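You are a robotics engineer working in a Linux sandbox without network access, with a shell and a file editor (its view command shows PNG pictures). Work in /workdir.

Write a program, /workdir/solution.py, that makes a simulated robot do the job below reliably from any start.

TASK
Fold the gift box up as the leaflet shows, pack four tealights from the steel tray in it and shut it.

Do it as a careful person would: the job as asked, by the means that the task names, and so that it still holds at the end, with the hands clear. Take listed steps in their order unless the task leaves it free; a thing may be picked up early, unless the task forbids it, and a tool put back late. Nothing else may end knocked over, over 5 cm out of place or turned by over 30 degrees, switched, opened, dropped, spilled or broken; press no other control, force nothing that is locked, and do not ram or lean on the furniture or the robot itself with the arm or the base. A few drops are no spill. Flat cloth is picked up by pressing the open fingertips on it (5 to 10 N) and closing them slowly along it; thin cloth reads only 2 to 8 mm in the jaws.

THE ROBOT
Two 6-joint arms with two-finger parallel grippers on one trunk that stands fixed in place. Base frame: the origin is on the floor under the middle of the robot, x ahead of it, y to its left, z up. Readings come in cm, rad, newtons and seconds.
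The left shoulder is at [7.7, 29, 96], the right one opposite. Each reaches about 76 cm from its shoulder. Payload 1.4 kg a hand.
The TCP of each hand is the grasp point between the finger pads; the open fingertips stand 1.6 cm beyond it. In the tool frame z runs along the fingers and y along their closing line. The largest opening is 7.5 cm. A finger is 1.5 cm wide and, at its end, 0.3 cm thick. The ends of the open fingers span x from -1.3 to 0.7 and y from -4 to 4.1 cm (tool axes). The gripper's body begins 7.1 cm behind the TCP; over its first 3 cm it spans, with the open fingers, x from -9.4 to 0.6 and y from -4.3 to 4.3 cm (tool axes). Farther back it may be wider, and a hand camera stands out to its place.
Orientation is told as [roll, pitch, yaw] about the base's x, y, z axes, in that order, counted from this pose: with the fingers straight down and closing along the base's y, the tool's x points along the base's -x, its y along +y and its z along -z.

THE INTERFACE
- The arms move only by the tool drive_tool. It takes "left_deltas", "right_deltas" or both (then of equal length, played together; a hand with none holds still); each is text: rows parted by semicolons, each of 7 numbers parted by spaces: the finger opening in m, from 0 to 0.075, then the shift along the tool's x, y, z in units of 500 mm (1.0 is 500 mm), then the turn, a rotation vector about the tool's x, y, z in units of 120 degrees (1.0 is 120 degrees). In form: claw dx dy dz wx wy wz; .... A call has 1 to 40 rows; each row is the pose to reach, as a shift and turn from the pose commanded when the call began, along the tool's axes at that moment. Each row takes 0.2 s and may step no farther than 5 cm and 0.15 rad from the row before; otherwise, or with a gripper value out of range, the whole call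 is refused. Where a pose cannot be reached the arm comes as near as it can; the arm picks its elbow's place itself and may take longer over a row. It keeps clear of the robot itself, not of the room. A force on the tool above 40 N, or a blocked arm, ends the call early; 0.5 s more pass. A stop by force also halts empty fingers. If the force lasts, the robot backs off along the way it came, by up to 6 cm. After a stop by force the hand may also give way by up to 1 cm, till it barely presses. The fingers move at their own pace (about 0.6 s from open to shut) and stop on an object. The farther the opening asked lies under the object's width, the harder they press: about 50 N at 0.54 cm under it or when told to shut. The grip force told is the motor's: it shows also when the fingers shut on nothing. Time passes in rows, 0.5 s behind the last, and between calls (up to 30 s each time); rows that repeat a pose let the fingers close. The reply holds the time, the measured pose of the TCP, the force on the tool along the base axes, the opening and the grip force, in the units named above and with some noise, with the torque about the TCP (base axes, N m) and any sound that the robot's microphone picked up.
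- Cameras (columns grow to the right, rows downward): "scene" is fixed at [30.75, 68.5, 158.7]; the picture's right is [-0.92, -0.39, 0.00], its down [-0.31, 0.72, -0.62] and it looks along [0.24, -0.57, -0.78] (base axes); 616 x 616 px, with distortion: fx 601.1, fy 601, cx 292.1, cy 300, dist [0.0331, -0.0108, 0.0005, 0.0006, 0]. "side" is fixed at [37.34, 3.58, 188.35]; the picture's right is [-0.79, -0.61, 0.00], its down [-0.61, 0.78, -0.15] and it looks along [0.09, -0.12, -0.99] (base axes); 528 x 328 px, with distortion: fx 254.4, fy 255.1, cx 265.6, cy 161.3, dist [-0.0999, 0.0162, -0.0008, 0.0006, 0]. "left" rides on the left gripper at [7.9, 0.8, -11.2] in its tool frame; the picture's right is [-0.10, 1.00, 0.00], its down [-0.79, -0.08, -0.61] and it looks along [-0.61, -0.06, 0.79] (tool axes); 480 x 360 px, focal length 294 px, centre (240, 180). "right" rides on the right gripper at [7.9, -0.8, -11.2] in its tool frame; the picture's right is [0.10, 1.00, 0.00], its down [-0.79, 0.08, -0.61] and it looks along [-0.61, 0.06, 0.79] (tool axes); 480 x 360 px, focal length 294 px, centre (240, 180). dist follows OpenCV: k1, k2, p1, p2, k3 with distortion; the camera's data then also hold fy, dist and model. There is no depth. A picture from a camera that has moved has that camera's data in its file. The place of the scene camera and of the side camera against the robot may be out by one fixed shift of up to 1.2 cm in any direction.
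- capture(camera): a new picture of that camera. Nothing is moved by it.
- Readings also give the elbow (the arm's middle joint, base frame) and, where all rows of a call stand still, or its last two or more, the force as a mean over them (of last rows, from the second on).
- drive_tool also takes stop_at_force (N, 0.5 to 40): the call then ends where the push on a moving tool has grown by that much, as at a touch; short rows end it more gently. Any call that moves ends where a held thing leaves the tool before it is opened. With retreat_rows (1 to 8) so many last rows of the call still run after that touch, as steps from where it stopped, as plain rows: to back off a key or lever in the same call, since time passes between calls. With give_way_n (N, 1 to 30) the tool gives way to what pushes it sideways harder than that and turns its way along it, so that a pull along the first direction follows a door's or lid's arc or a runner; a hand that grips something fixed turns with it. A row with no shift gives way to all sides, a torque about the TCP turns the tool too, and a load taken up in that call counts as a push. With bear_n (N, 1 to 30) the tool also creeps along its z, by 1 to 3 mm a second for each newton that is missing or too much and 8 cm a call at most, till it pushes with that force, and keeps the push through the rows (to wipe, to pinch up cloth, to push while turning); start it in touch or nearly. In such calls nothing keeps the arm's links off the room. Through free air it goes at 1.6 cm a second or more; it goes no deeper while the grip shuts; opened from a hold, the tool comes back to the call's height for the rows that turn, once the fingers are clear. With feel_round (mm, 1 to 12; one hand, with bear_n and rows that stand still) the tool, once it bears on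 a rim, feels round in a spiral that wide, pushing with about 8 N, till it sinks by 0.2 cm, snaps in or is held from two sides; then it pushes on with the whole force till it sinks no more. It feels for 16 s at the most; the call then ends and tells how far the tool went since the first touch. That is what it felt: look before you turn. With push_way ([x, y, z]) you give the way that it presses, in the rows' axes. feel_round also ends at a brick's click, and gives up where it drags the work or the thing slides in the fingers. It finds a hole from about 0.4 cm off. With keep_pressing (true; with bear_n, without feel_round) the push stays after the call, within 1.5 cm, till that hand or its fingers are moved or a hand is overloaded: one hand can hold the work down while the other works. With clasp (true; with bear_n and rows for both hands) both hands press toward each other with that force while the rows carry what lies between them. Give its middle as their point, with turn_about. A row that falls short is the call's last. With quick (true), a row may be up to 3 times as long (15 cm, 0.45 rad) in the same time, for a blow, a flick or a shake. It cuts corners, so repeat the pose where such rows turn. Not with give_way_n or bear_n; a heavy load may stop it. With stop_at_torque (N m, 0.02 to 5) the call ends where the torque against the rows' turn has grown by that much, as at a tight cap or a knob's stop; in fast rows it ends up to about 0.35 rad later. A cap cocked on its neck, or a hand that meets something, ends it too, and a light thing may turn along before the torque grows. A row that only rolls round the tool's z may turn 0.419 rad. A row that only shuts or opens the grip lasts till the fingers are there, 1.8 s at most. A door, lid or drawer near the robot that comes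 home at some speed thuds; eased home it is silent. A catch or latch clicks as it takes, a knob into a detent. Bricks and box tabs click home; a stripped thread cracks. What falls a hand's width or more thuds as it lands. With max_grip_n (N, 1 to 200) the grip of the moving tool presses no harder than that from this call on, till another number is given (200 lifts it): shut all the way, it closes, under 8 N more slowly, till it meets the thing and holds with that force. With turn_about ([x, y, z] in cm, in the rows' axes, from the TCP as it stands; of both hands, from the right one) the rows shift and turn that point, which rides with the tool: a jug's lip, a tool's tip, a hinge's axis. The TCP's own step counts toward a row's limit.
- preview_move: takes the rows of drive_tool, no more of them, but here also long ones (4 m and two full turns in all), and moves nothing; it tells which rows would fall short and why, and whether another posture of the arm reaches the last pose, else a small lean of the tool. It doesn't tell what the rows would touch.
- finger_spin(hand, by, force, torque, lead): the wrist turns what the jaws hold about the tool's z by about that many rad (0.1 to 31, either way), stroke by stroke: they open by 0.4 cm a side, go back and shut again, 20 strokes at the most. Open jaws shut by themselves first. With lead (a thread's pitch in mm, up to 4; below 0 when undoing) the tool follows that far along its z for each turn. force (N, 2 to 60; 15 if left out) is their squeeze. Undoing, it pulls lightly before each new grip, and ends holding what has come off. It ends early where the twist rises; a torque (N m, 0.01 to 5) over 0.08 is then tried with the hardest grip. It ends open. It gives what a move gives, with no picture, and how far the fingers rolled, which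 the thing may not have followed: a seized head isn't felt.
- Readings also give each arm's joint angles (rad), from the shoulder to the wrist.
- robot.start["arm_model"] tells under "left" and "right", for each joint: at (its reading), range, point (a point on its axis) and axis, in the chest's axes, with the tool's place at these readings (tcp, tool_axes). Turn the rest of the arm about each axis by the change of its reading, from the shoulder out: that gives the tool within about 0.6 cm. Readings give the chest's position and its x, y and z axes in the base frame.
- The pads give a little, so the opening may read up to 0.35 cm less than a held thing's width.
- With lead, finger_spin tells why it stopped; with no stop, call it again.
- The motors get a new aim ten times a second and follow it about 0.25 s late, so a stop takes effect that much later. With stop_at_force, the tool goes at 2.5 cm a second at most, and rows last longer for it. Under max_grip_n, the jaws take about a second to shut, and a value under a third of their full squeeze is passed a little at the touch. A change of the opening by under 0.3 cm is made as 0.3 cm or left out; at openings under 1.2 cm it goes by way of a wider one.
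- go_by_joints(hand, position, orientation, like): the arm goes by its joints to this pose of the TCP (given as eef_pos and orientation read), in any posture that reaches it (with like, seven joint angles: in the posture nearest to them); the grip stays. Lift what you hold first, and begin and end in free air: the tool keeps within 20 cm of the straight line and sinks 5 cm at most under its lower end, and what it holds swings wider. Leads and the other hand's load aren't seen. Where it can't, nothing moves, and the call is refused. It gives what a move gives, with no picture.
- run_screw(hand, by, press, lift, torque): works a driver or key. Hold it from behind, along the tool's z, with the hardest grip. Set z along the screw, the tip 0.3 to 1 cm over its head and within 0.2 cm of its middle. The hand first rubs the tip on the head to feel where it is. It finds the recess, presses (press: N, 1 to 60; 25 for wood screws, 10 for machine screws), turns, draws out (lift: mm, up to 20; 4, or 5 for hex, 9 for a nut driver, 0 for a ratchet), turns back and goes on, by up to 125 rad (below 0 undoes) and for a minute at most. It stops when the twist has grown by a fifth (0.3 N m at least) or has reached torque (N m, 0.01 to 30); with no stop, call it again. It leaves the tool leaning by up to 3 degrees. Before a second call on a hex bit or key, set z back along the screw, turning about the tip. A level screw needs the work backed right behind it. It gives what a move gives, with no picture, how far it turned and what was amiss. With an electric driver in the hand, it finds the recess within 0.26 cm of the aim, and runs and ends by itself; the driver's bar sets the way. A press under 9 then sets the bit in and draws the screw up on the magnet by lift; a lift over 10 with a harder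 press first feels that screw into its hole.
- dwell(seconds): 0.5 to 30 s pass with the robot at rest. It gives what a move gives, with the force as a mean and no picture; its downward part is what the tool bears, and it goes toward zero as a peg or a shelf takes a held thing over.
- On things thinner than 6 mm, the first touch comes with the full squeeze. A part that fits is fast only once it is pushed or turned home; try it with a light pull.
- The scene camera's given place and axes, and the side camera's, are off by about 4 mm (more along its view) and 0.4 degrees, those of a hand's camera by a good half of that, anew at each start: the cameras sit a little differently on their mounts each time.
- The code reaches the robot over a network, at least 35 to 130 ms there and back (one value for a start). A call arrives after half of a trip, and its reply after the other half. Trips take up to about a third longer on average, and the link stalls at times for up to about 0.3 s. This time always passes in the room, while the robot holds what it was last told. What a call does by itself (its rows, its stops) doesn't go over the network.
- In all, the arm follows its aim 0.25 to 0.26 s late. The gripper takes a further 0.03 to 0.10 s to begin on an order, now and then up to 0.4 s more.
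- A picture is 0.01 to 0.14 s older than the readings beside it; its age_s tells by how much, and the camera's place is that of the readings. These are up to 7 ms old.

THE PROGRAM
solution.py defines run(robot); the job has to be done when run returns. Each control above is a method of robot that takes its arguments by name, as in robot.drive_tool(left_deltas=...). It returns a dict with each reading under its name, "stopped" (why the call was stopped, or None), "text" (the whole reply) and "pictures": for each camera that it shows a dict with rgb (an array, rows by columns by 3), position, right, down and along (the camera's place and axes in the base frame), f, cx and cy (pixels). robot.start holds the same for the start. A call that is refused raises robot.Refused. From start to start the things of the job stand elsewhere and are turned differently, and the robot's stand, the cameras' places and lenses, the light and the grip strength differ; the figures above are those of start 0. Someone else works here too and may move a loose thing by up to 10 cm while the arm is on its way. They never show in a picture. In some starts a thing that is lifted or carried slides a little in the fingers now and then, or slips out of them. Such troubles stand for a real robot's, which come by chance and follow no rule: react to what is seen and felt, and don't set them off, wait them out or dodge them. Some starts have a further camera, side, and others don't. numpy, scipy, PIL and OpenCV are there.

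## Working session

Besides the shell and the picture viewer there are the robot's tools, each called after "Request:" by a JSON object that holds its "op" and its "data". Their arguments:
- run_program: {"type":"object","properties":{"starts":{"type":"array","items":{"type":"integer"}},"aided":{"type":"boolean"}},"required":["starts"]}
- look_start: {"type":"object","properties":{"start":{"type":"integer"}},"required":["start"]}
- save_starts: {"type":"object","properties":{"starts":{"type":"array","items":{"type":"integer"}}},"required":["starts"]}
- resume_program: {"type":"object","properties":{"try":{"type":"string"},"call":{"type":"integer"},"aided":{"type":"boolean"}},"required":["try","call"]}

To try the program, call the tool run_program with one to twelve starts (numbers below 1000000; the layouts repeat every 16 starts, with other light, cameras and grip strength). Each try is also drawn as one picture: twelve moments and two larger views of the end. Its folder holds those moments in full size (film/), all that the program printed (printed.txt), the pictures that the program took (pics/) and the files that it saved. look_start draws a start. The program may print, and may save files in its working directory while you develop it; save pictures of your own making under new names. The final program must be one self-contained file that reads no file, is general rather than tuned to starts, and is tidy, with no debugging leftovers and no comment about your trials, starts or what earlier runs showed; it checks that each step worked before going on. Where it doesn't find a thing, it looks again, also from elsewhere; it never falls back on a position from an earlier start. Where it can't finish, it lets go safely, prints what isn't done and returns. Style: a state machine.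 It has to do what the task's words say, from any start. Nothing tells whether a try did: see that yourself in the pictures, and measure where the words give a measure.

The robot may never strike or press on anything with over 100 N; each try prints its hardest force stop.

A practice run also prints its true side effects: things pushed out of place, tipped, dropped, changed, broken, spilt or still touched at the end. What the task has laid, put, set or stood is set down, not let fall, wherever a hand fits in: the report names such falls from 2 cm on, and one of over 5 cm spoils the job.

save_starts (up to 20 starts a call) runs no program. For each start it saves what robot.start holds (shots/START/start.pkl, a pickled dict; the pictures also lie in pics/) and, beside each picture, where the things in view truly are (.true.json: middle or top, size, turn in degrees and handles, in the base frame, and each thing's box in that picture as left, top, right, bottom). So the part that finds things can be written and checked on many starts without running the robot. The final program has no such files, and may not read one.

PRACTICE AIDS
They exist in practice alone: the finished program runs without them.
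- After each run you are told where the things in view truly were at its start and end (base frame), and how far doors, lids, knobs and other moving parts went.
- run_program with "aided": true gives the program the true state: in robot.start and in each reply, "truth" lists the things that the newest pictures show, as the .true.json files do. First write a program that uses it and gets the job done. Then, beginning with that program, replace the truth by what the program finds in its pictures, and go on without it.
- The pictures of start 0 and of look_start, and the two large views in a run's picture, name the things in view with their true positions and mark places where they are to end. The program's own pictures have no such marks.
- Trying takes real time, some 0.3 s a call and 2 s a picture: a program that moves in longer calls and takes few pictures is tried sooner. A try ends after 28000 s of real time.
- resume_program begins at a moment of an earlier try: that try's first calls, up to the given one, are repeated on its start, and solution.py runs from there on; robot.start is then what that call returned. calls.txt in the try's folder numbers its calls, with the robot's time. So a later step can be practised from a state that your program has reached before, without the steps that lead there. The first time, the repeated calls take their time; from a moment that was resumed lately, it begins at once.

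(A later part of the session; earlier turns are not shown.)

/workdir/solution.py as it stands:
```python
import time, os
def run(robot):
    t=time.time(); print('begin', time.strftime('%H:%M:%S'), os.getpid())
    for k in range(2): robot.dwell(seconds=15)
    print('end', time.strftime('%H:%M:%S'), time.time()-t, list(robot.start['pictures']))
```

```bash
cd /workdir; cat runs/024_start4/solution.py | cut -c1-250; cut -c1-200 runs/024_start4/log.txt | head -20; echo; grep -v "^\[.*\] e \[" runs/044_start4/log.txt | cut -c1-250 | head -70
```

```text
import sys; sys.path.insert(0,'/workdir')
from ex import *
def run(robot):
    _,b=restore('/workdir/runs/023_start4/rim1.pkl',robot); x=X(b)
    x.drag(L,(0,0),180,(42,12,180))
    b.move(L,Stop(b.belief.box@pose(attitude(180),[0,-8,14]),speed=4))
    x.hold(R,(0,18),attitude(230,-10))
    b.swing(L,b.belief.box@pose(attitude(-90),[0,-9,12]))
    x.ear(L,'front ear+',step=4)
    x.ear(L,'front ear-',step=4)
    x.unhold(R)
    save(None,b,'ears')
    b.view('scene')
[192] look left  69/100 box [36.81 13.99] -170.3 table 74.01 | s+=73~2 s-=69~1
[193] pressed      l tip [0.34 0.05 0.02] err [ 0.34  0.05 -0.18] rot [-0. -0. -0.] gap 7.00 grip 0.0 | inner=12.8 s-=68.3 s+=72.9 rim=1.1 | [36.0, 13.9, 74.1] -171 tilt 0
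dragged to [40.96 12.38 73.98] -179.94584443666278 [39.1, 12.5, 74.1] -173 tilt 0 [-5.9, 0.5, 8.1]
[196] look left  67/98 box [39.87 12.46] -172.5 table 74.01 | s+=73~2 s-=69~1
[39.1, 12.5, 74.2] -173 tilt 0
[199] look right  85/192 box [40.17 12.83] -172.2 table 74.00 | s+=73~1 s-=70~1
[201] holding      r tip [ 0.8  18.09  0.85] err [0.8  0.09 0.65] rot [ 1. -1.  1.] gap 0.00 grip 0.1 | inner=12.8? s-=68.1? s+=72.8? rim=1.1 | [39.1, 12.5, 74.2] -173 tilt 0
[204] look left  73/85 box [40.33 12.76] -172.0 table 74.00 | inner=12~2 s+=73~1 s-=68~2
[208] 45           l tip [  7.46 -12.1    2.34] err [ 1.14 -0.33 -0.26] rot [-1. -2. -0.] gap 0.00 grip 45.3 | inner=12.8 s-=68.1? fe+=24.5 s+=91.5 rim=1.1 | [39.1, 12.5, 74.2] -173 tilt 0
[209] 106          l tip [ 5.55 -8.42  2.34] err [ 0.89 -0.62 -0.26] rot [-1. -2. -0.] gap 0.00 grip 45.2 | inner=12.8 s-=68.1? fe+=109.6 s+=91.0 rim=1.1 | [39.1, 12.5, 74.2] -173 tilt 0
[210] 168          l tip [ 7.09 -4.7   2.45] err [-0.1  -0.31 -0.15] rot [-1.  0.  0.] gap 0.00 grip 45.5 | inner=12.8? s-=68.1? fe+=157.6 s+=67.8 rim=1.1 | [39.1, 12.5, 74.2] -173 tilt 0
[212] held         l tip [ 7.07 -4.17  2.74] err [-0.12  0.22  0.14] rot [ 0. -0. -0.] gap 0.00 grip 45.2 | inner=12.8? s-=68.1? fe+=157.9 s+=67.7 rim=1.1 | [39.1, 12.5, 74.2] -173 tilt 0
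[214] rest         l tip [ 4.59 -6.21  8.81] err [-0.31  0.22  0.21] rot [ 0.  1. -0.] gap 0.00 grip 45.2 | inner=12.8? s-=68.1? fe+=94.2 s+=67.5 rim=1.1 | [39.1, 12.5, 74.2] -173 tilt 0
[216] look left  70/91 box [40.11 12.83] -172.0 table 74.00 | inner=13~2 s+=68~2 fe+=94~1 s-=68~1
[221] 45           l tip [ -7.17 -11.94   2.52] err [-0.6  -0.17 -0.08] rot [0. 1. 1.] gap 0.00 grip 45.6 | inner=12.8 fe-=36.4 s-=68.1? fe+=94.2? s+=67.5? rim=1.1 | [39.1, 12.5, 74.2] -173 tilt 0
[222] 106          l tip [-5.02 -8.1   2.52] err [-0.05 -0.3  -0.08] rot [-0. -0.  1.] gap 0.00 grip 45.9 | inner=12.8 fe-=104.3 s-=77.5 fe+=94.0 s+=67.5? rim=1.1 | [39.1, 12.5, 74.2] -173 tilt 0
[223] 168          l tip [-7.14 -4.78  2.58] err [ 0.28 -0.42 -0.02] rot [-0. -1.  0.] gap 0.00 grip 45.2 | inner=12.8? fe-=154.2 s-=61.4 fe+=94.0? s+=67.5? rim=1.1 | [39.1, 12.5, 74.2] -173 tilt 0
[227] held         l tip [-7.65 -4.21  2.62] err [-0.23  0.15  0.02] rot [ 0.  1. -0.] gap 0.00 grip 45.2 | inner=12.8? fe-=161.0 s-=61.4 fe+=94.0? s+=67.5? rim=1.1 | [39.1, 12.5, 74.2] -173 tilt 0
[229] rest         l tip [-5.36 -6.12  8.44] err [-0.16  0.31 -0.16] rot [ 0.  0. -0.] gap 0.00 grip 44.7 | inner=12.8? fe-=96.8 s-=61.3 fe+=94.0 s+=67.5? rim=1.1? | [39.1, 12.5, 74.2] -173 tilt 0
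CHECKPOINT ears call 232

[374] gripped l tip 0.1,-8.3,1.4 err 0.1,0.0,-0.1 g0.9 N19 | be+=-8 | 42.0 12.0 179
tip [ 36.01 -46.67  74.36] [36.2, -46.3, 74.6] -135.0
[36.2, -46.3, 74.6] -135.0 [[30.2, -46.0, 75.4], [42.3, -46.6, 75.4], [35.9, -40.2, 75.4], [36.5, -52.4, 75.4]]
[387] moved l tip 0.1,-8.4,1.5 err -0.1,0.1,-0.0 g0.9 N39 | be+=-8 | 39.5 2.7 180
back ear+ yaw -59.80219882675604 short [0. 0.]
[390] look right  95/172 box [40.56  3.08] -179.1 table 74.00 | front=90~2 rim=81~2 inner=100~2 s+=89~1 fe+=90~2 be+=-7~1 s-=90~1 fe-=90~2
[402] rest r tip 3.2,8.9,10.0 err 0.1,0.0,-0.2 g3.9 N0 | be+=90 | 39.7 2.7 -179
back ear- yaw -59.06245327423497 short [0. 0.]
[405] look right  54/76 box [40.74  3.04] -177.3 table 74.00 | front=90~2 rim=81~2 inner=100~2 s+=89~2 fe+=90~2 be+=90~2 s-=88~1 fe-=90~2
[417] rest r tip -3.4,11.0,9.7 err 0.1,0.0,-0.5 g3.9 N0 | be-=88 be+=90 | 39.7 2.7 -179
CHECKPOINT bears call 417
[419] look right  146/245 box [40.62  3.31] -177.4 table 73.99 | front=90~2 rim=81~2 inner=100~2 s+=89~1 fe+=90~2 be+=90~2 s-=90~1 fe-=90~2 be-=88~2
[421] look right  79/200 box [40.69  3.19] -177.7 table 73.98 | front=90~2 rim=81~2 inner=100~2 s+=89~1 fe+=90~2 be+=90~2 s-=89~2 fe-=90~2 be-=88~2
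wing+ yaw 90 a0 0 d 2.99: down 0(g7.5 t-0 x2.1) catch 0(g6.0 t1 x2.1) 1(g3.7 t23 x2.3) 
   -> rest be-=88 be+=90 39.7 2.7 -179
[432] look right  79/211 box [40.82  3.28] -177.9 table 73.98 | front=90~2 rim=81~2 inner=100~2 s+=89~1 fe+=90~2 be+=90~2 s-=89~2 fe-=90~2 be-=88~2
wing+ yaw 90 a0 1 d 2.99: down 1(g7.5 t-1 x2.2) catch 1(g6.2 t0 x2.1) 39(g5.6 t24 x2.2) 
   -> rest be-=88 be+=90 w+=15 39.7 2.7 -179
[444] look right  81/212 box [40.86  3.2 ] -178.1 table 73.98 | front=90~2 rim=81~2 inner=100~2 s+=89~1 fe+=90~2 be+=90~2 w+=15~2 s-=89~2 fe-=90~2 be-=88~2
wing+ yaw 90 a0 15 d 2.83: down 15(g7.5 t-0 x1.9) catch 15(g5.8 t1 x1.9) 30(g5.6 t11 x1.7) 50(g5.3 t23 x2.0) 65(g4.6 t34 x1.9) 59(g3.9 t38 x1.2) 
   -> rest be-=88 be+=90 w+=30 39.8 2.8 -179
[458] look right  85/209 box [41.1   3.37] -177.4 table 73.98 | front=90~2 rim=81~2 inner=100~2 s+=88~1 fe+=90~2 be+=90~2 w+=31~2 s-=89~2 fe-=90~2 be-=88~2
wing+ yaw 90 a0 30 d 3.24: down 30(g7.5 t-1 x2.6) catch 30(g6.2 t0 x2.5) 53(g5.6 t12 x2.4) 93(g3.8 t23 x2.7) 126(g2.1 t30 x2.8) 136(g1.8 t32 x2.9) 
   -> rest be-=88 be+=90 w+=72 39.8 2.8 -179
[473] look right  86/209 box [41.02  3.16] -177.4 table 73.98 | front=90~2 rim=81~2 inner=100~2 s+=89~1 fe+=90~2 be+=90~2 w+=72~1 s-=89~2 fe-=90~2 be-=88~2
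wing+ yaw 90 a0 72 d 4.60: down 72(g7.3 t-1 x3.9) 94: 89(g5.1 t18 x4.1) 116: 112(g4.0 t29 x4.3) 138: 134(g3.0 t30 x4.3) 160: 152(g2.1 t30 x4.3) 
   -> rest be-=88? be+=90 w+=79 39.8 2.8 -179
[487] look right  125/217 box [40.44  2.8 ] -177.7 table 73.98 | front=91~2 rim=81~2 inner=100~2 s+=90~1 fe+=90~2 be+=90~2 w+=79~1 s-=89~1 fe-=90~2 be-=88~2
[489] look right  85/191 box [41.3   3.27] -177.4 table 73.98 | front=90~2 rim=81~2 inner=100~2 s+=89~2 fe+=90~2 be+=90~2 w+=78~2 s-=89~1 fe-=90~2 be-=88~2
wing- yaw -90 a0 0 d 2.99: down 0(g7.5 t-2 x3.2) catch 0(g7.0 t-3 x3.2) 39(g6.5 t18 x3.7) 
   -> rest be-=88 w-=16 be+=90 w+=79? 39.9 2.8 -179
[500] look right  89/188 box [41.32  3.39] -177.2 table 73.97 | front=90~2 rim=81~2 inner=100~2 s+=89~2 fe+=90~2 be+=90~2 w+=79~2 s-=89~1 fe-=90~2 be-=88~2 w-=15~2
wing- yaw -90 a0 16 d 2.84: down 16(g7.5 t-2 x3.0) catch 16(g6.7 t-2 x2.9) 33(g6.5 t7 x3.4) 55(g6.0 t18 x3.6) 70(g4.8 t30 x2.9) 62(g3.9 t34 x2.2) 
   -> rest be-=88 w-=32 be+=90 w+=79? 39.6 3.0 179
[512] look right  87/179 box [41.03  3.65] -179.2 table 73.97 | front=90~2 rim=81~2 inner=100~2 s+=89~2 fe+=90~2 be+=90~2 w+=79~2 s-=89~1 fe-=90~2 be-=88~2 w-=32~2
wing- yaw -90 a0 32 d 3.31: down 32(g7.5 t-2 x3.5) catch 32(g6.6 t-2 x3.3) 64(g5.6 t8 x3.6) 106(g3.4 t18 x3.9) 152(g1.7 t24 x4.1) 152(g1.7 t25 x4.1) 
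   -> rest be-=88 w-=82 be+=90? w+=79? 39.6 3.0 179
[526] look right  92/203 box [40.91  3.83] -179.0 table 73.97 | front=90~2 rim=81~2 inner=100~2 s+=89~2 fe+=90~2 be+=90~2 w+=78~2 s-=89~1 fe-=90~2 be-=88~2 w-=82~1
wing- yaw -90 a0 82 d 4.60: down 82(g7.5 t-2 x4.7) 101: 111(g4.5 t14 x5.1) 121: 134(g3.6 t23 x5.1) 140: 147(g2.8 t27 x5.2) 160: 159(g2.0 t27 x5.1) 
   -> rest be-=88 w-=86 be+=90? w+=79? 39.6 3.0 180
CHECKPOINT wings call 538
[540] look right  72/77 box [40.58  3.46] -179.3 table 73.97 | front=90~2 rim=81~2 inner=100~2 s+=89~2 fe+=90~2 be+=90~2 w+=79~2 s-=89~1 fe-=90~2 be-=88~2 w-=86~1
[542] look right  60/73 box [40.53  3.34] -178.9 table 73.97 | front=90~2 rim=81~2 inner=100~2 s+=89~2 fe+=90~2 be+=90~2 w+=79~2 s-=89~2 fe-=90~2 be-=88~2 w-=86~1
flap yaw -90 a0 0 d 3.17: down 0(g7.5 t-2 x3.2) catch 0(g6.7 t-2 x2.9) 38(g6.3 t19 x3.0) 
   -> rest be-=88? w-=86 flap=14 be+=90 w+=79 39.7 2.8 180
[553] look right  54/70 box [40.35  3.17] -178.5 table 73.97 | front=90~2 rim=81~2 inner=100~2 flap=14~2 s+=89~2 fe+=90~2 be+=90~2 w+=79~2 s-=89~2 fe-=90~2 be-=88~2 w-=87~1
flap yaw -90 a0 14 d 2.99: down 14(g7.5 t-2 x3.1) catch 14(g6.7 t-2 x2.9) 30(g6.5 t6 x3.0) 52(g5.9 t18 x3.0) 71(g5.1 t30 x2.9) 68(g4.3 t34 x1.8) 
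   -> rest be-=88 w-=86 flap=34 be+=90 w+=79 39.7 2.6 180
[567] look right  48/70 box [40.49  3.05] -178.6 table 73.97 | front=90~2 rim=81~2 inner=100~2 flap=35~2 s+=89~2 fe+=90~2 be+=90~2 w+=79~2 s-=89~2 fe-=90~2 be-=88~2 w-=87~1
flap yaw -90 a0 34 d 3.40: down 34(g7.5 t-2 x3.4) catch 40(g6.0 t-2 x3.2) 78(g4.3 t6 x3.2) 102(g3.3 t18 x3.3) 154(g1.7 t21 x3.4)    [577] !! ['stopped in row 3 (right hand): the held thing left the tool; the commanded pose is now the measured one']
153(g1.6 t23 x3.4) 
   -> rest be-=88 w-=86 flap=87 be+=90 w+=79 39.7 2.4 180
[583] look right  77/99 box [40.28  3.04] -178.4 table 73.97 | front=90~2 rim=81~2 inner=100~2 flap=89~1 s+=89~2 fe+=90~2 be+=90~2 w+=79~2 s-=89~2 fe-=90~2 be-=88~2 w-=87~1
flap yaw -90 a0 87 d 4.60: down 86(g7.3 t-2 x4.8) 108: 128(g4.0 t14 x4.9) 129: 139(g3.3 t25 x5.0) 151: 154(g2.5 t27 x5.0) 172: 172(g1.0 t26 x5.1) 
   -> rest be-=88 w-=86 flap=93 be+=90 w+=79 39.7 2.4 180
CHECKPOINT flap call 595
```

View /workdir/v/m.png

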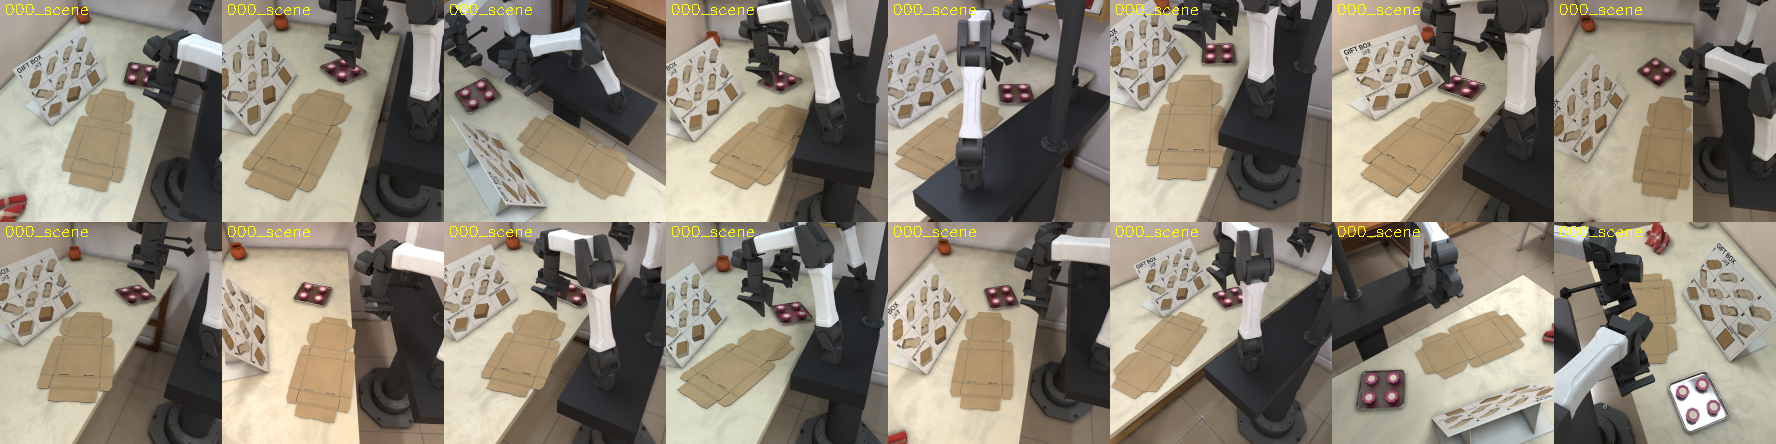

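```bash
cd /workdir; for n in 037 038 059; do echo "== $n"; cut -c1-330 runs/${n}_start4/solution.py | tail -n +3; done; grep -h "^hold\|other short" runs/037_start4/log.txt; cut -c1-230 runs/059_start4/log.txt | grep -v look | head -30; cut -c1-200 runs/062_start4/log.txt | sed 's/| front=.*back=/| back=/' | head -40; ls runs/044_start4/film | head -3; cat runs/062_start4/pics/754_right.json | head -c 600
```

```text
== 037
def run(robot):
    _,b=restore('/workdir/runs/033_start4/carried.pkl',robot); x=X(b); be=b.belief; a=b.arms[L]
    C=crease_frame(be,'front',0); yaw=best_yaw(a,C); side=np.sign(attitude(yaw)[0,1])
    def F(t,xz,g=0): # outer tip at xz
        return C@pose(ry(t)@attitude(yaw),[xz[0]+g/2*cos(t),0,xz[1]-g/2*sin(t)])
    oth=[ear_way(b,L,n)(A).tip for n in('front ear+','front ear-') for A in (0,90,150)]+[F(30,(-9,3),6),F(0,(0,1.5),1)]
    T=choose_hold(b,R,[(0,6),(3,6),(-3,6),(0,4)],oth,card_points(be))
    b.move(L,Stop(F(-15,(-7,12))))
    hold_at(x,R,T)
    ear(x,L,'front ear+',air=True); ear(x,L,'front ear-')
    save(None,b,'ears')
    yaw=x.goto(L,'rim',0)
    x.pinch(L,'rim',0,5.36,yaw,top=50,tmax=32,step=3)
    save(yaw,b,'nick')
== 038
def run(robot):
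    _,b=restore('/workdir/runs/037_start4/nick.pkl',robot); x=X(b); be=b.belief; a=b.arms[L]
    nudge(x,L,'side-'); nudge(x,L,'side+')
    b.robot.only=('front','rim','inner','s+','s-','fe+','fe-')
    r=Roll(b,L); b.swing(L,r.F(0,(-13,12))); x.cheat(0.3); look(b,L); r=Roll(b,L)
    save(None,b,'nudged')
    b.move(L,r.outer(55,(-12.5,5),7.5,v=3),r.outer(55,(-11.5,1.2),7.5)); b.settle(L)
    b.move(L,r.outer(55,(-11.5,0.25),7.5,(0,-4),1)); say(b,L,'down')
    trace(b,L,[r.outer(55,(-9.5,0.25),7.5,(2,-4),1),r.outer(55,(-8.3,0.25),7.5,(2,-4),1)],limit=3,tag='in'); a.extra[:]=0
    for th,phi in ((15,18),(30,25),(45,33),(60,45),(68,56),(70,70),(62,88),(48,105)):
        trace(b,L,[r.outer(55,chain_point(th,phi,3.0),7.5,1.3*u(th+phi+90))],tag='%d %d'%(th,phi))
    b.wait(10); a.extra[:]=0
    p=chain_point(48,105,3.0); b.move(L,r.outer(55,p+[-3,1.5],7.5),r.outer(55,p+[-7,2.5],7.5)); x.cheat(0.3); look(b,L); say(b,L,'rest')
    save(None,b,'pass1'); b.view('scene')
== 059
def run(robot):
    _,b=restore('/workdir/runs/044_start4/wings.pkl',robot); x=X(b); be=b.belief
    b.robot.only=('back','lid','w+','w-','flap')
    yaw=x.goto(R,'flap',0)
    for k in range(5):
        a0=x.ang('flap')
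        if a0<8: x.pinch(R,'flap',0,3.83,yaw,top=40,step=9)
        elif a0<22: x.pinch(R,'flap',0,3.83,yaw,tmax=35,step=4)
        elif a0<48: x.pinch(R,'flap',0,3.83,yaw,d=3.4,tmax=25,end=88,N=14,step=5)
    f=Roll(b,L); b.move(L,Stop(f.F(0,(0.33,1.5)))); b.grip(L,3); b.move(L,Stop(f.F(0,(0.33,10)))); x.park(L)
    for name,along,r,target in (('wing+',22.5,4.01,158),):
        flatten(x,R,name,along,r,x.goto(R,name,along),target,d=4.6,hold=4)
    pack(x,R); front_stop(x,L); save(None,b,'packed')
    lift_by_wing(x,R,'wing+')
    shut_lid(x,R,L); b.view('scene')
other shortfall [0. 0. 0. 0. 0. 0. 0. 0.]
hold ((3, 6), -45, 30, 35, 4.6, 3.2, 0.0)
flap yaw -90 a0 0 d 3.17: down 0(g7.5 t-2 x3.2) catch 0(g6.7 t-2 x2.9) 38(g6.3 t20 x3.1) 
   -> rest w-=86? flap=14 w+=79 39.7 2.8 180
flap yaw -90 a0 14 d 2.99: down 14(g7.5 t-2 x3.1) catch 14(g6.6 t-2 x2.9) 30(g6.4 t7 x2.9) 52(g5.8 t19 x3.0) 70(g5.1 t29 x2.9) 68(g4.3 t34 x1.8) 
   -> rest w-=86? flap=34 w+=79 39.7 2.6 180
flap yaw -90 a0 34 d 3.40: down 34(g7.5 t-2 x3.5) catch 44(g5.8 t-2 x3.1) 71(g4.8 t7 x3.2) 82(g4.7 t19 x3.3) 85(g4.7 t22 x3.4) 85(g4.7 t22 x3.4) 
   -> rest w-=86? flap=46 w+=79 39.7 2.5 180
flap yaw -90 a0 46 d 3.40: down 46(g7.5 t-2 x3.4) catch 47(g5.8 t-2 x3.3) 79(g4.3 t6 x3.2) 85(g4.3 t12 x3.4) 85(g4.2 t12 x3.4) 
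   -> rest w-=86? flap=48 w+=79 39.7 2.3 180
flap yaw -90 a0 48 d 3.40: down 48(g7.5 t-2 x3.4) catch 48(g5.8 t-2 x3.4) 79(g4.4 t5 x3.4) 87(g4.1 t10 x3.5) 87(g4.1 t10 x3.5) 
   -> rest w-=86? flap=49 w+=79 39.7 2.2 180
wing+ yaw 90 a0 79 d 4.60: down 79(g7.5 t-1 x4.0) 99: 99(g4.5 t17 x4.1) 118: 118(g3.7 t27 x4.2) 138: 131(g3.1 t30 x4.3) 158: 151(g2.2 t30 x4.3) hold 151(g2.2 t30 x4.3) 
   -> rest w-=86 flap=49 w+=88 39.6 2.2 -179
lights [[ 31.9 -45.1  76.1]
 [ 37.5 -39.2  76.1]
 [ 38.4 -51.3  76.1]
 [ 43.9 -45.4  76.1]] [[30.2, -46.0, 75.4], [42.3, -46.6, 75.4], [35.9, -40.2, 75.4], [36.5, -52.4, 75.4]]
[640] took [ 32.2 -45.2  76.1] r tip 11.0,48.0,1.0 err 0.4,0.4,0.2 g4.8 N7 | w-=86 flap=49 w+=88 | 39.6 2.2 -179
held None 4.76 [0.74 0.57 1.61 0.6  1.58 0.02]
[647] set r tip -3.2,-3.1,1.3 err -0.1,-0.4,0.7 g4.8 N7 | w-=86? flap=49? w+=88? | 39.6 2.2 -179
[655] took [ 38.1 -39.2  76.1] r tip 5.3,42.0,0.9 err -0.1,0.0,0.2 g4.7 N12 | w-=86 flap=49 w+=88 | 39.6 2.2 -179
held [-0.34 -0.18  1.3 ] 4.73 [0.83 0.67 1.36 0.96 1.58 0.02]
[662] set r tip 3.1,-2.7,1.4 err 0.3,0.2,0.9 g4.7 N12 | w-=86? flap=49? w+=88? | 39.6 2.2 -179
[671] took [ 38.8 -51.2  76.1] r tip 6.0,54.2,1.1 err 0.3,0.3,0.3 g4.7 N16 | w-=86 flap=49 w+=88 | 39.6 2.2 -179
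held [-0.07  0.03  1.3 ] 4.73 [0.64 0.64 1.42 0.89 1.59 0.02]
[677] set r tip -3.0,3.5,1.3 err 0.2,-0.1,0.8 g4.7 N15 | w-=86? flap=49? w+=88? | 39.6 2.2 -179
[684] took [ 45.1 -45.1  76.1] r tip -1.8,48.2,0.7 err -0.1,0.1,-0.1 g4.8 N10 | w-=86 flap=49 w+=88 | 39.6 2.2 -179
held [-0.01  0.09  1.3 ] 4.79 [0.73 0.85 1.03 1.32 1.58 0.02]
[691] set r tip 3.3,3.7,0.8 err 0.2,0.1,0.3 g4.8 N10 | w-=86? flap=49? w+=88? | 39.6 2.2 -179
[[-3.6 -3.2  1.2]
 [ 2.8 -2.4  1.2]
[699] look right  113/297 box [41.16  2.87] -178.0 table 73.97 | front=90~2 rim=81~2 inner=98~2 flap=49~2 s+=89~1 fe+=90~2 be+=90~2 w+=88~1 s-=89~2 fe-=90~2 be-=86~2 w-=86~1
[703] gripped r tip 7.8,24.1,2.3 err 0.1,0.1,0.3 g0.3 N14 | w-=86 flap=49 w+=88 | 39.6 2.2 -179
[704] lifted r tip 8.2,20.7,11.1 err 0.5,1.1,0.2 g0.3 N14 | back=14 w-=86? lid=8 flap=49 w+=88 | 39.6 2.6 180 tilt 7
[705] lifted r tip 8.7,15.5,14.6 err 0.9,1.1,0.4 g0.3 N15 | back=42 w-=86? lid=7 flap=49 w+=79 | 39.5 2.7 179 tilt 4
[709] let go r tip 7.8,19.5,14.1 err -0.1,-0.1,-0.2 g3.9 N0 | back=11 w-=86? lid=-2 flap=49 w+=87 | 39.7 2.1 180
[712] look right  103/111 box [40.7   2.86] -178.7 table 73.97 | back=10~2 flap=49~2 s+=89~1 fe+=90~2 be+=90~2 w+=88~1 s-=89~1 fe-=90~2 be-=86~2 w-=86~1
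lid end [-20.76   3.74] 10.368100552567673 -0.1966921313834477
[713] under r tip 0.5,25.0,3.7 err 0.5,-0.0,-0.4 g7.5 N0 | back=11 w-=86 lid=-2 flap=49 w+=87 | 39.7 2.1 180
[714] up r tip 0.2,-1.6,18.1 err 0.2,0.1,0.1 g7.5 N0 | back=90 w-=86 lid=32 flap=49 w+=87 | 39.8 2.8 -180
[717] raised r tip 0.3,24.7,21.1 err 0.3,0.0,-0.4 g7.5 N0 | back=90? w-=86 lid=13 flap=50 w+=87 | 39.8 2.8 -180
[718] look right  94/127 box [40.7   2.97] -178.5 table 73.97 | back=44~2 lid=8~2 flap=50~1 s+=89~1 fe+=90~2 be+=90~2 w+=88~1 s-=89~1 fe-=90~2 be-=86~2 w-=86~1
from 44.38806036118939 8.4943504495875
[719] upright r tip 0.2,9.2,8.2 err 0.2,-0.0,-0.2 g7.5 N0 | back=89 w-=86 lid=20 flap=50? w+=87 | 39.8 2.8 -180
[721] held r tip 0.0,5.9,5.5 err 0.0,-0.1,0.1 g7.5 N0 | back=90 w-=87 lid=62 flap=49 w+=87 | 39.8 2.8 -180
[726] look left  69/161 box [40.9  3.3] -178.6 table 73.96 | back=90~0 lid=63~1 flap=50~3 s+=89~1 fe+=90~2 be+=90~2 w+=88~1 s-=89~1 fe-=90~2 be-=86~2 w-=86~1
[726] by l tip 0.4,-12.1,8.4 err 0.1,0.1,-0.1 g0.0 N46 | back=90 w-=87 lid=63 flap=49 w+=87 | 39.8 2.8 -180
[727] folded l tip -0.3,-8.6,8.1 err -0.3,-0.5,-0.4 g0.0 N45 | back=90 w-=87 lid=63 flap=77 w+=87 | 39.8 2.8 -180
[728] face l tip -0.3,-7.7,9.1 err -0.3,-0.8,-0.9 g0.0 N45 | back=90 w-=87 lid=59 flap=86 w+=87 | 39.8 2.8 -180
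[729] in 68 l tip -0.3,-7.6,8.4 err -0.3,-0.2,-0.2 g0.0 N46 | back=90 w-=87 lid=60 flap=91 w+=87 | 39.8 2.8 -180
[729]  r tip 0.3,6.5,5.8 err 0.2,0.3,0.6 g7.5 N0 | back=90 w-=87 lid=60 flap=91 w+=87 | 39.8 2.8 -180
[730] in 77 l tip -0.3,-7.6,5.9 err -0.3,0.1,-0.3 g0.0 N45 | back=90 w-=87 lid=68 flap=98 w+=87 | 39.8 2.8 -180
[730]  r tip 0.4,6.4,5.6 err 0.2,0.5,0.8 g7.5 N0 | back=90 w-=87 lid=68 flap=98 w+=87 | 39.8 2.8 -180
[731] in 83 l tip -0.3,-7.6,4.8 err -0.3,0.2,-0.5 g0.0 N45 | back=90 w-=87 lid=72 flap=100 w+=87 | 39.8 2.8 -180
[731]  r tip 0.4,6.4,5.5 err 0.2,0.6,1.1 g7.5 N0 | back=90 w-=87 lid=72 flap=100 w+=87 | 39.8 2.8 -180
[732] now r tip 0.4,6.0,4.2 err 0.2,0.2,-0.2 g7.5 N0 | back=87 w-=88 lid=90 flap=89 w+=88 | 39.8 3.3 -180
[733] down r tip 0.3,5.8,4.1 err 0.1,0.1,-0.0 g7.5 N0 | back=88 w-=88 lid=93 flap=87 w+=88 | 39.8 3.3 -180
[735] press r tip 0.3,6.0,4.0 err 0.1,0.2,-0.2 g7.5 N0 | back=88 w-=88 lid=94 flap=86 w+=88 | 39.8 3.3 -180
CHECKPOINT pressed call 737
[738] up r tip 0.2,5.8,6.4 err -0.0,0.1,-0.3 g7.5 N0 | back=88 w-=88 lid=94 flap=85 w+=88 | 39.8 3.3 -180
[740] rest r tip -0.1,5.8,16.0 err -0.2,0.1,-0.2 g7.5 N0 | back=88 w-=88 lid=95 flap=85 w+=88 | 39.8 3.3 -180
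[743] rest r tip 0.3,5.9,16.1 err 0.1,0.2,-0.0 g7.5 N0 | back=88 w-=88 lid=95 flap=85 w+=88 | 39.8 3.3 -180
[746] rest r tip 0.3,5.8,16.4 err 0.1,0.1,0.2 g7.5 N0 | back=88 w-=88 lid=95 flap=85 w+=88 | 39.8 3.3 -180
[749] rest r tip 0.2,5.8,16.5 err 0.0,0.0,0.4 g7.5 N0 | back=88 w-=88 lid=95 flap=85 w+=88 | 39.8 3.3 -180
00_714s.png
01_755s.png
02_755s.png
{"position": [33.48, -29.98, 98.2], "right": [-0.9928, -0.081, 0.0879], "down": [-0.0178, 0.8272, 0.5616], "along": [-0.1182, 0.556, -0.8228], "f": 294.1, "cx": 240.0, "cy": 180.0, "age_s": 0.038}
```

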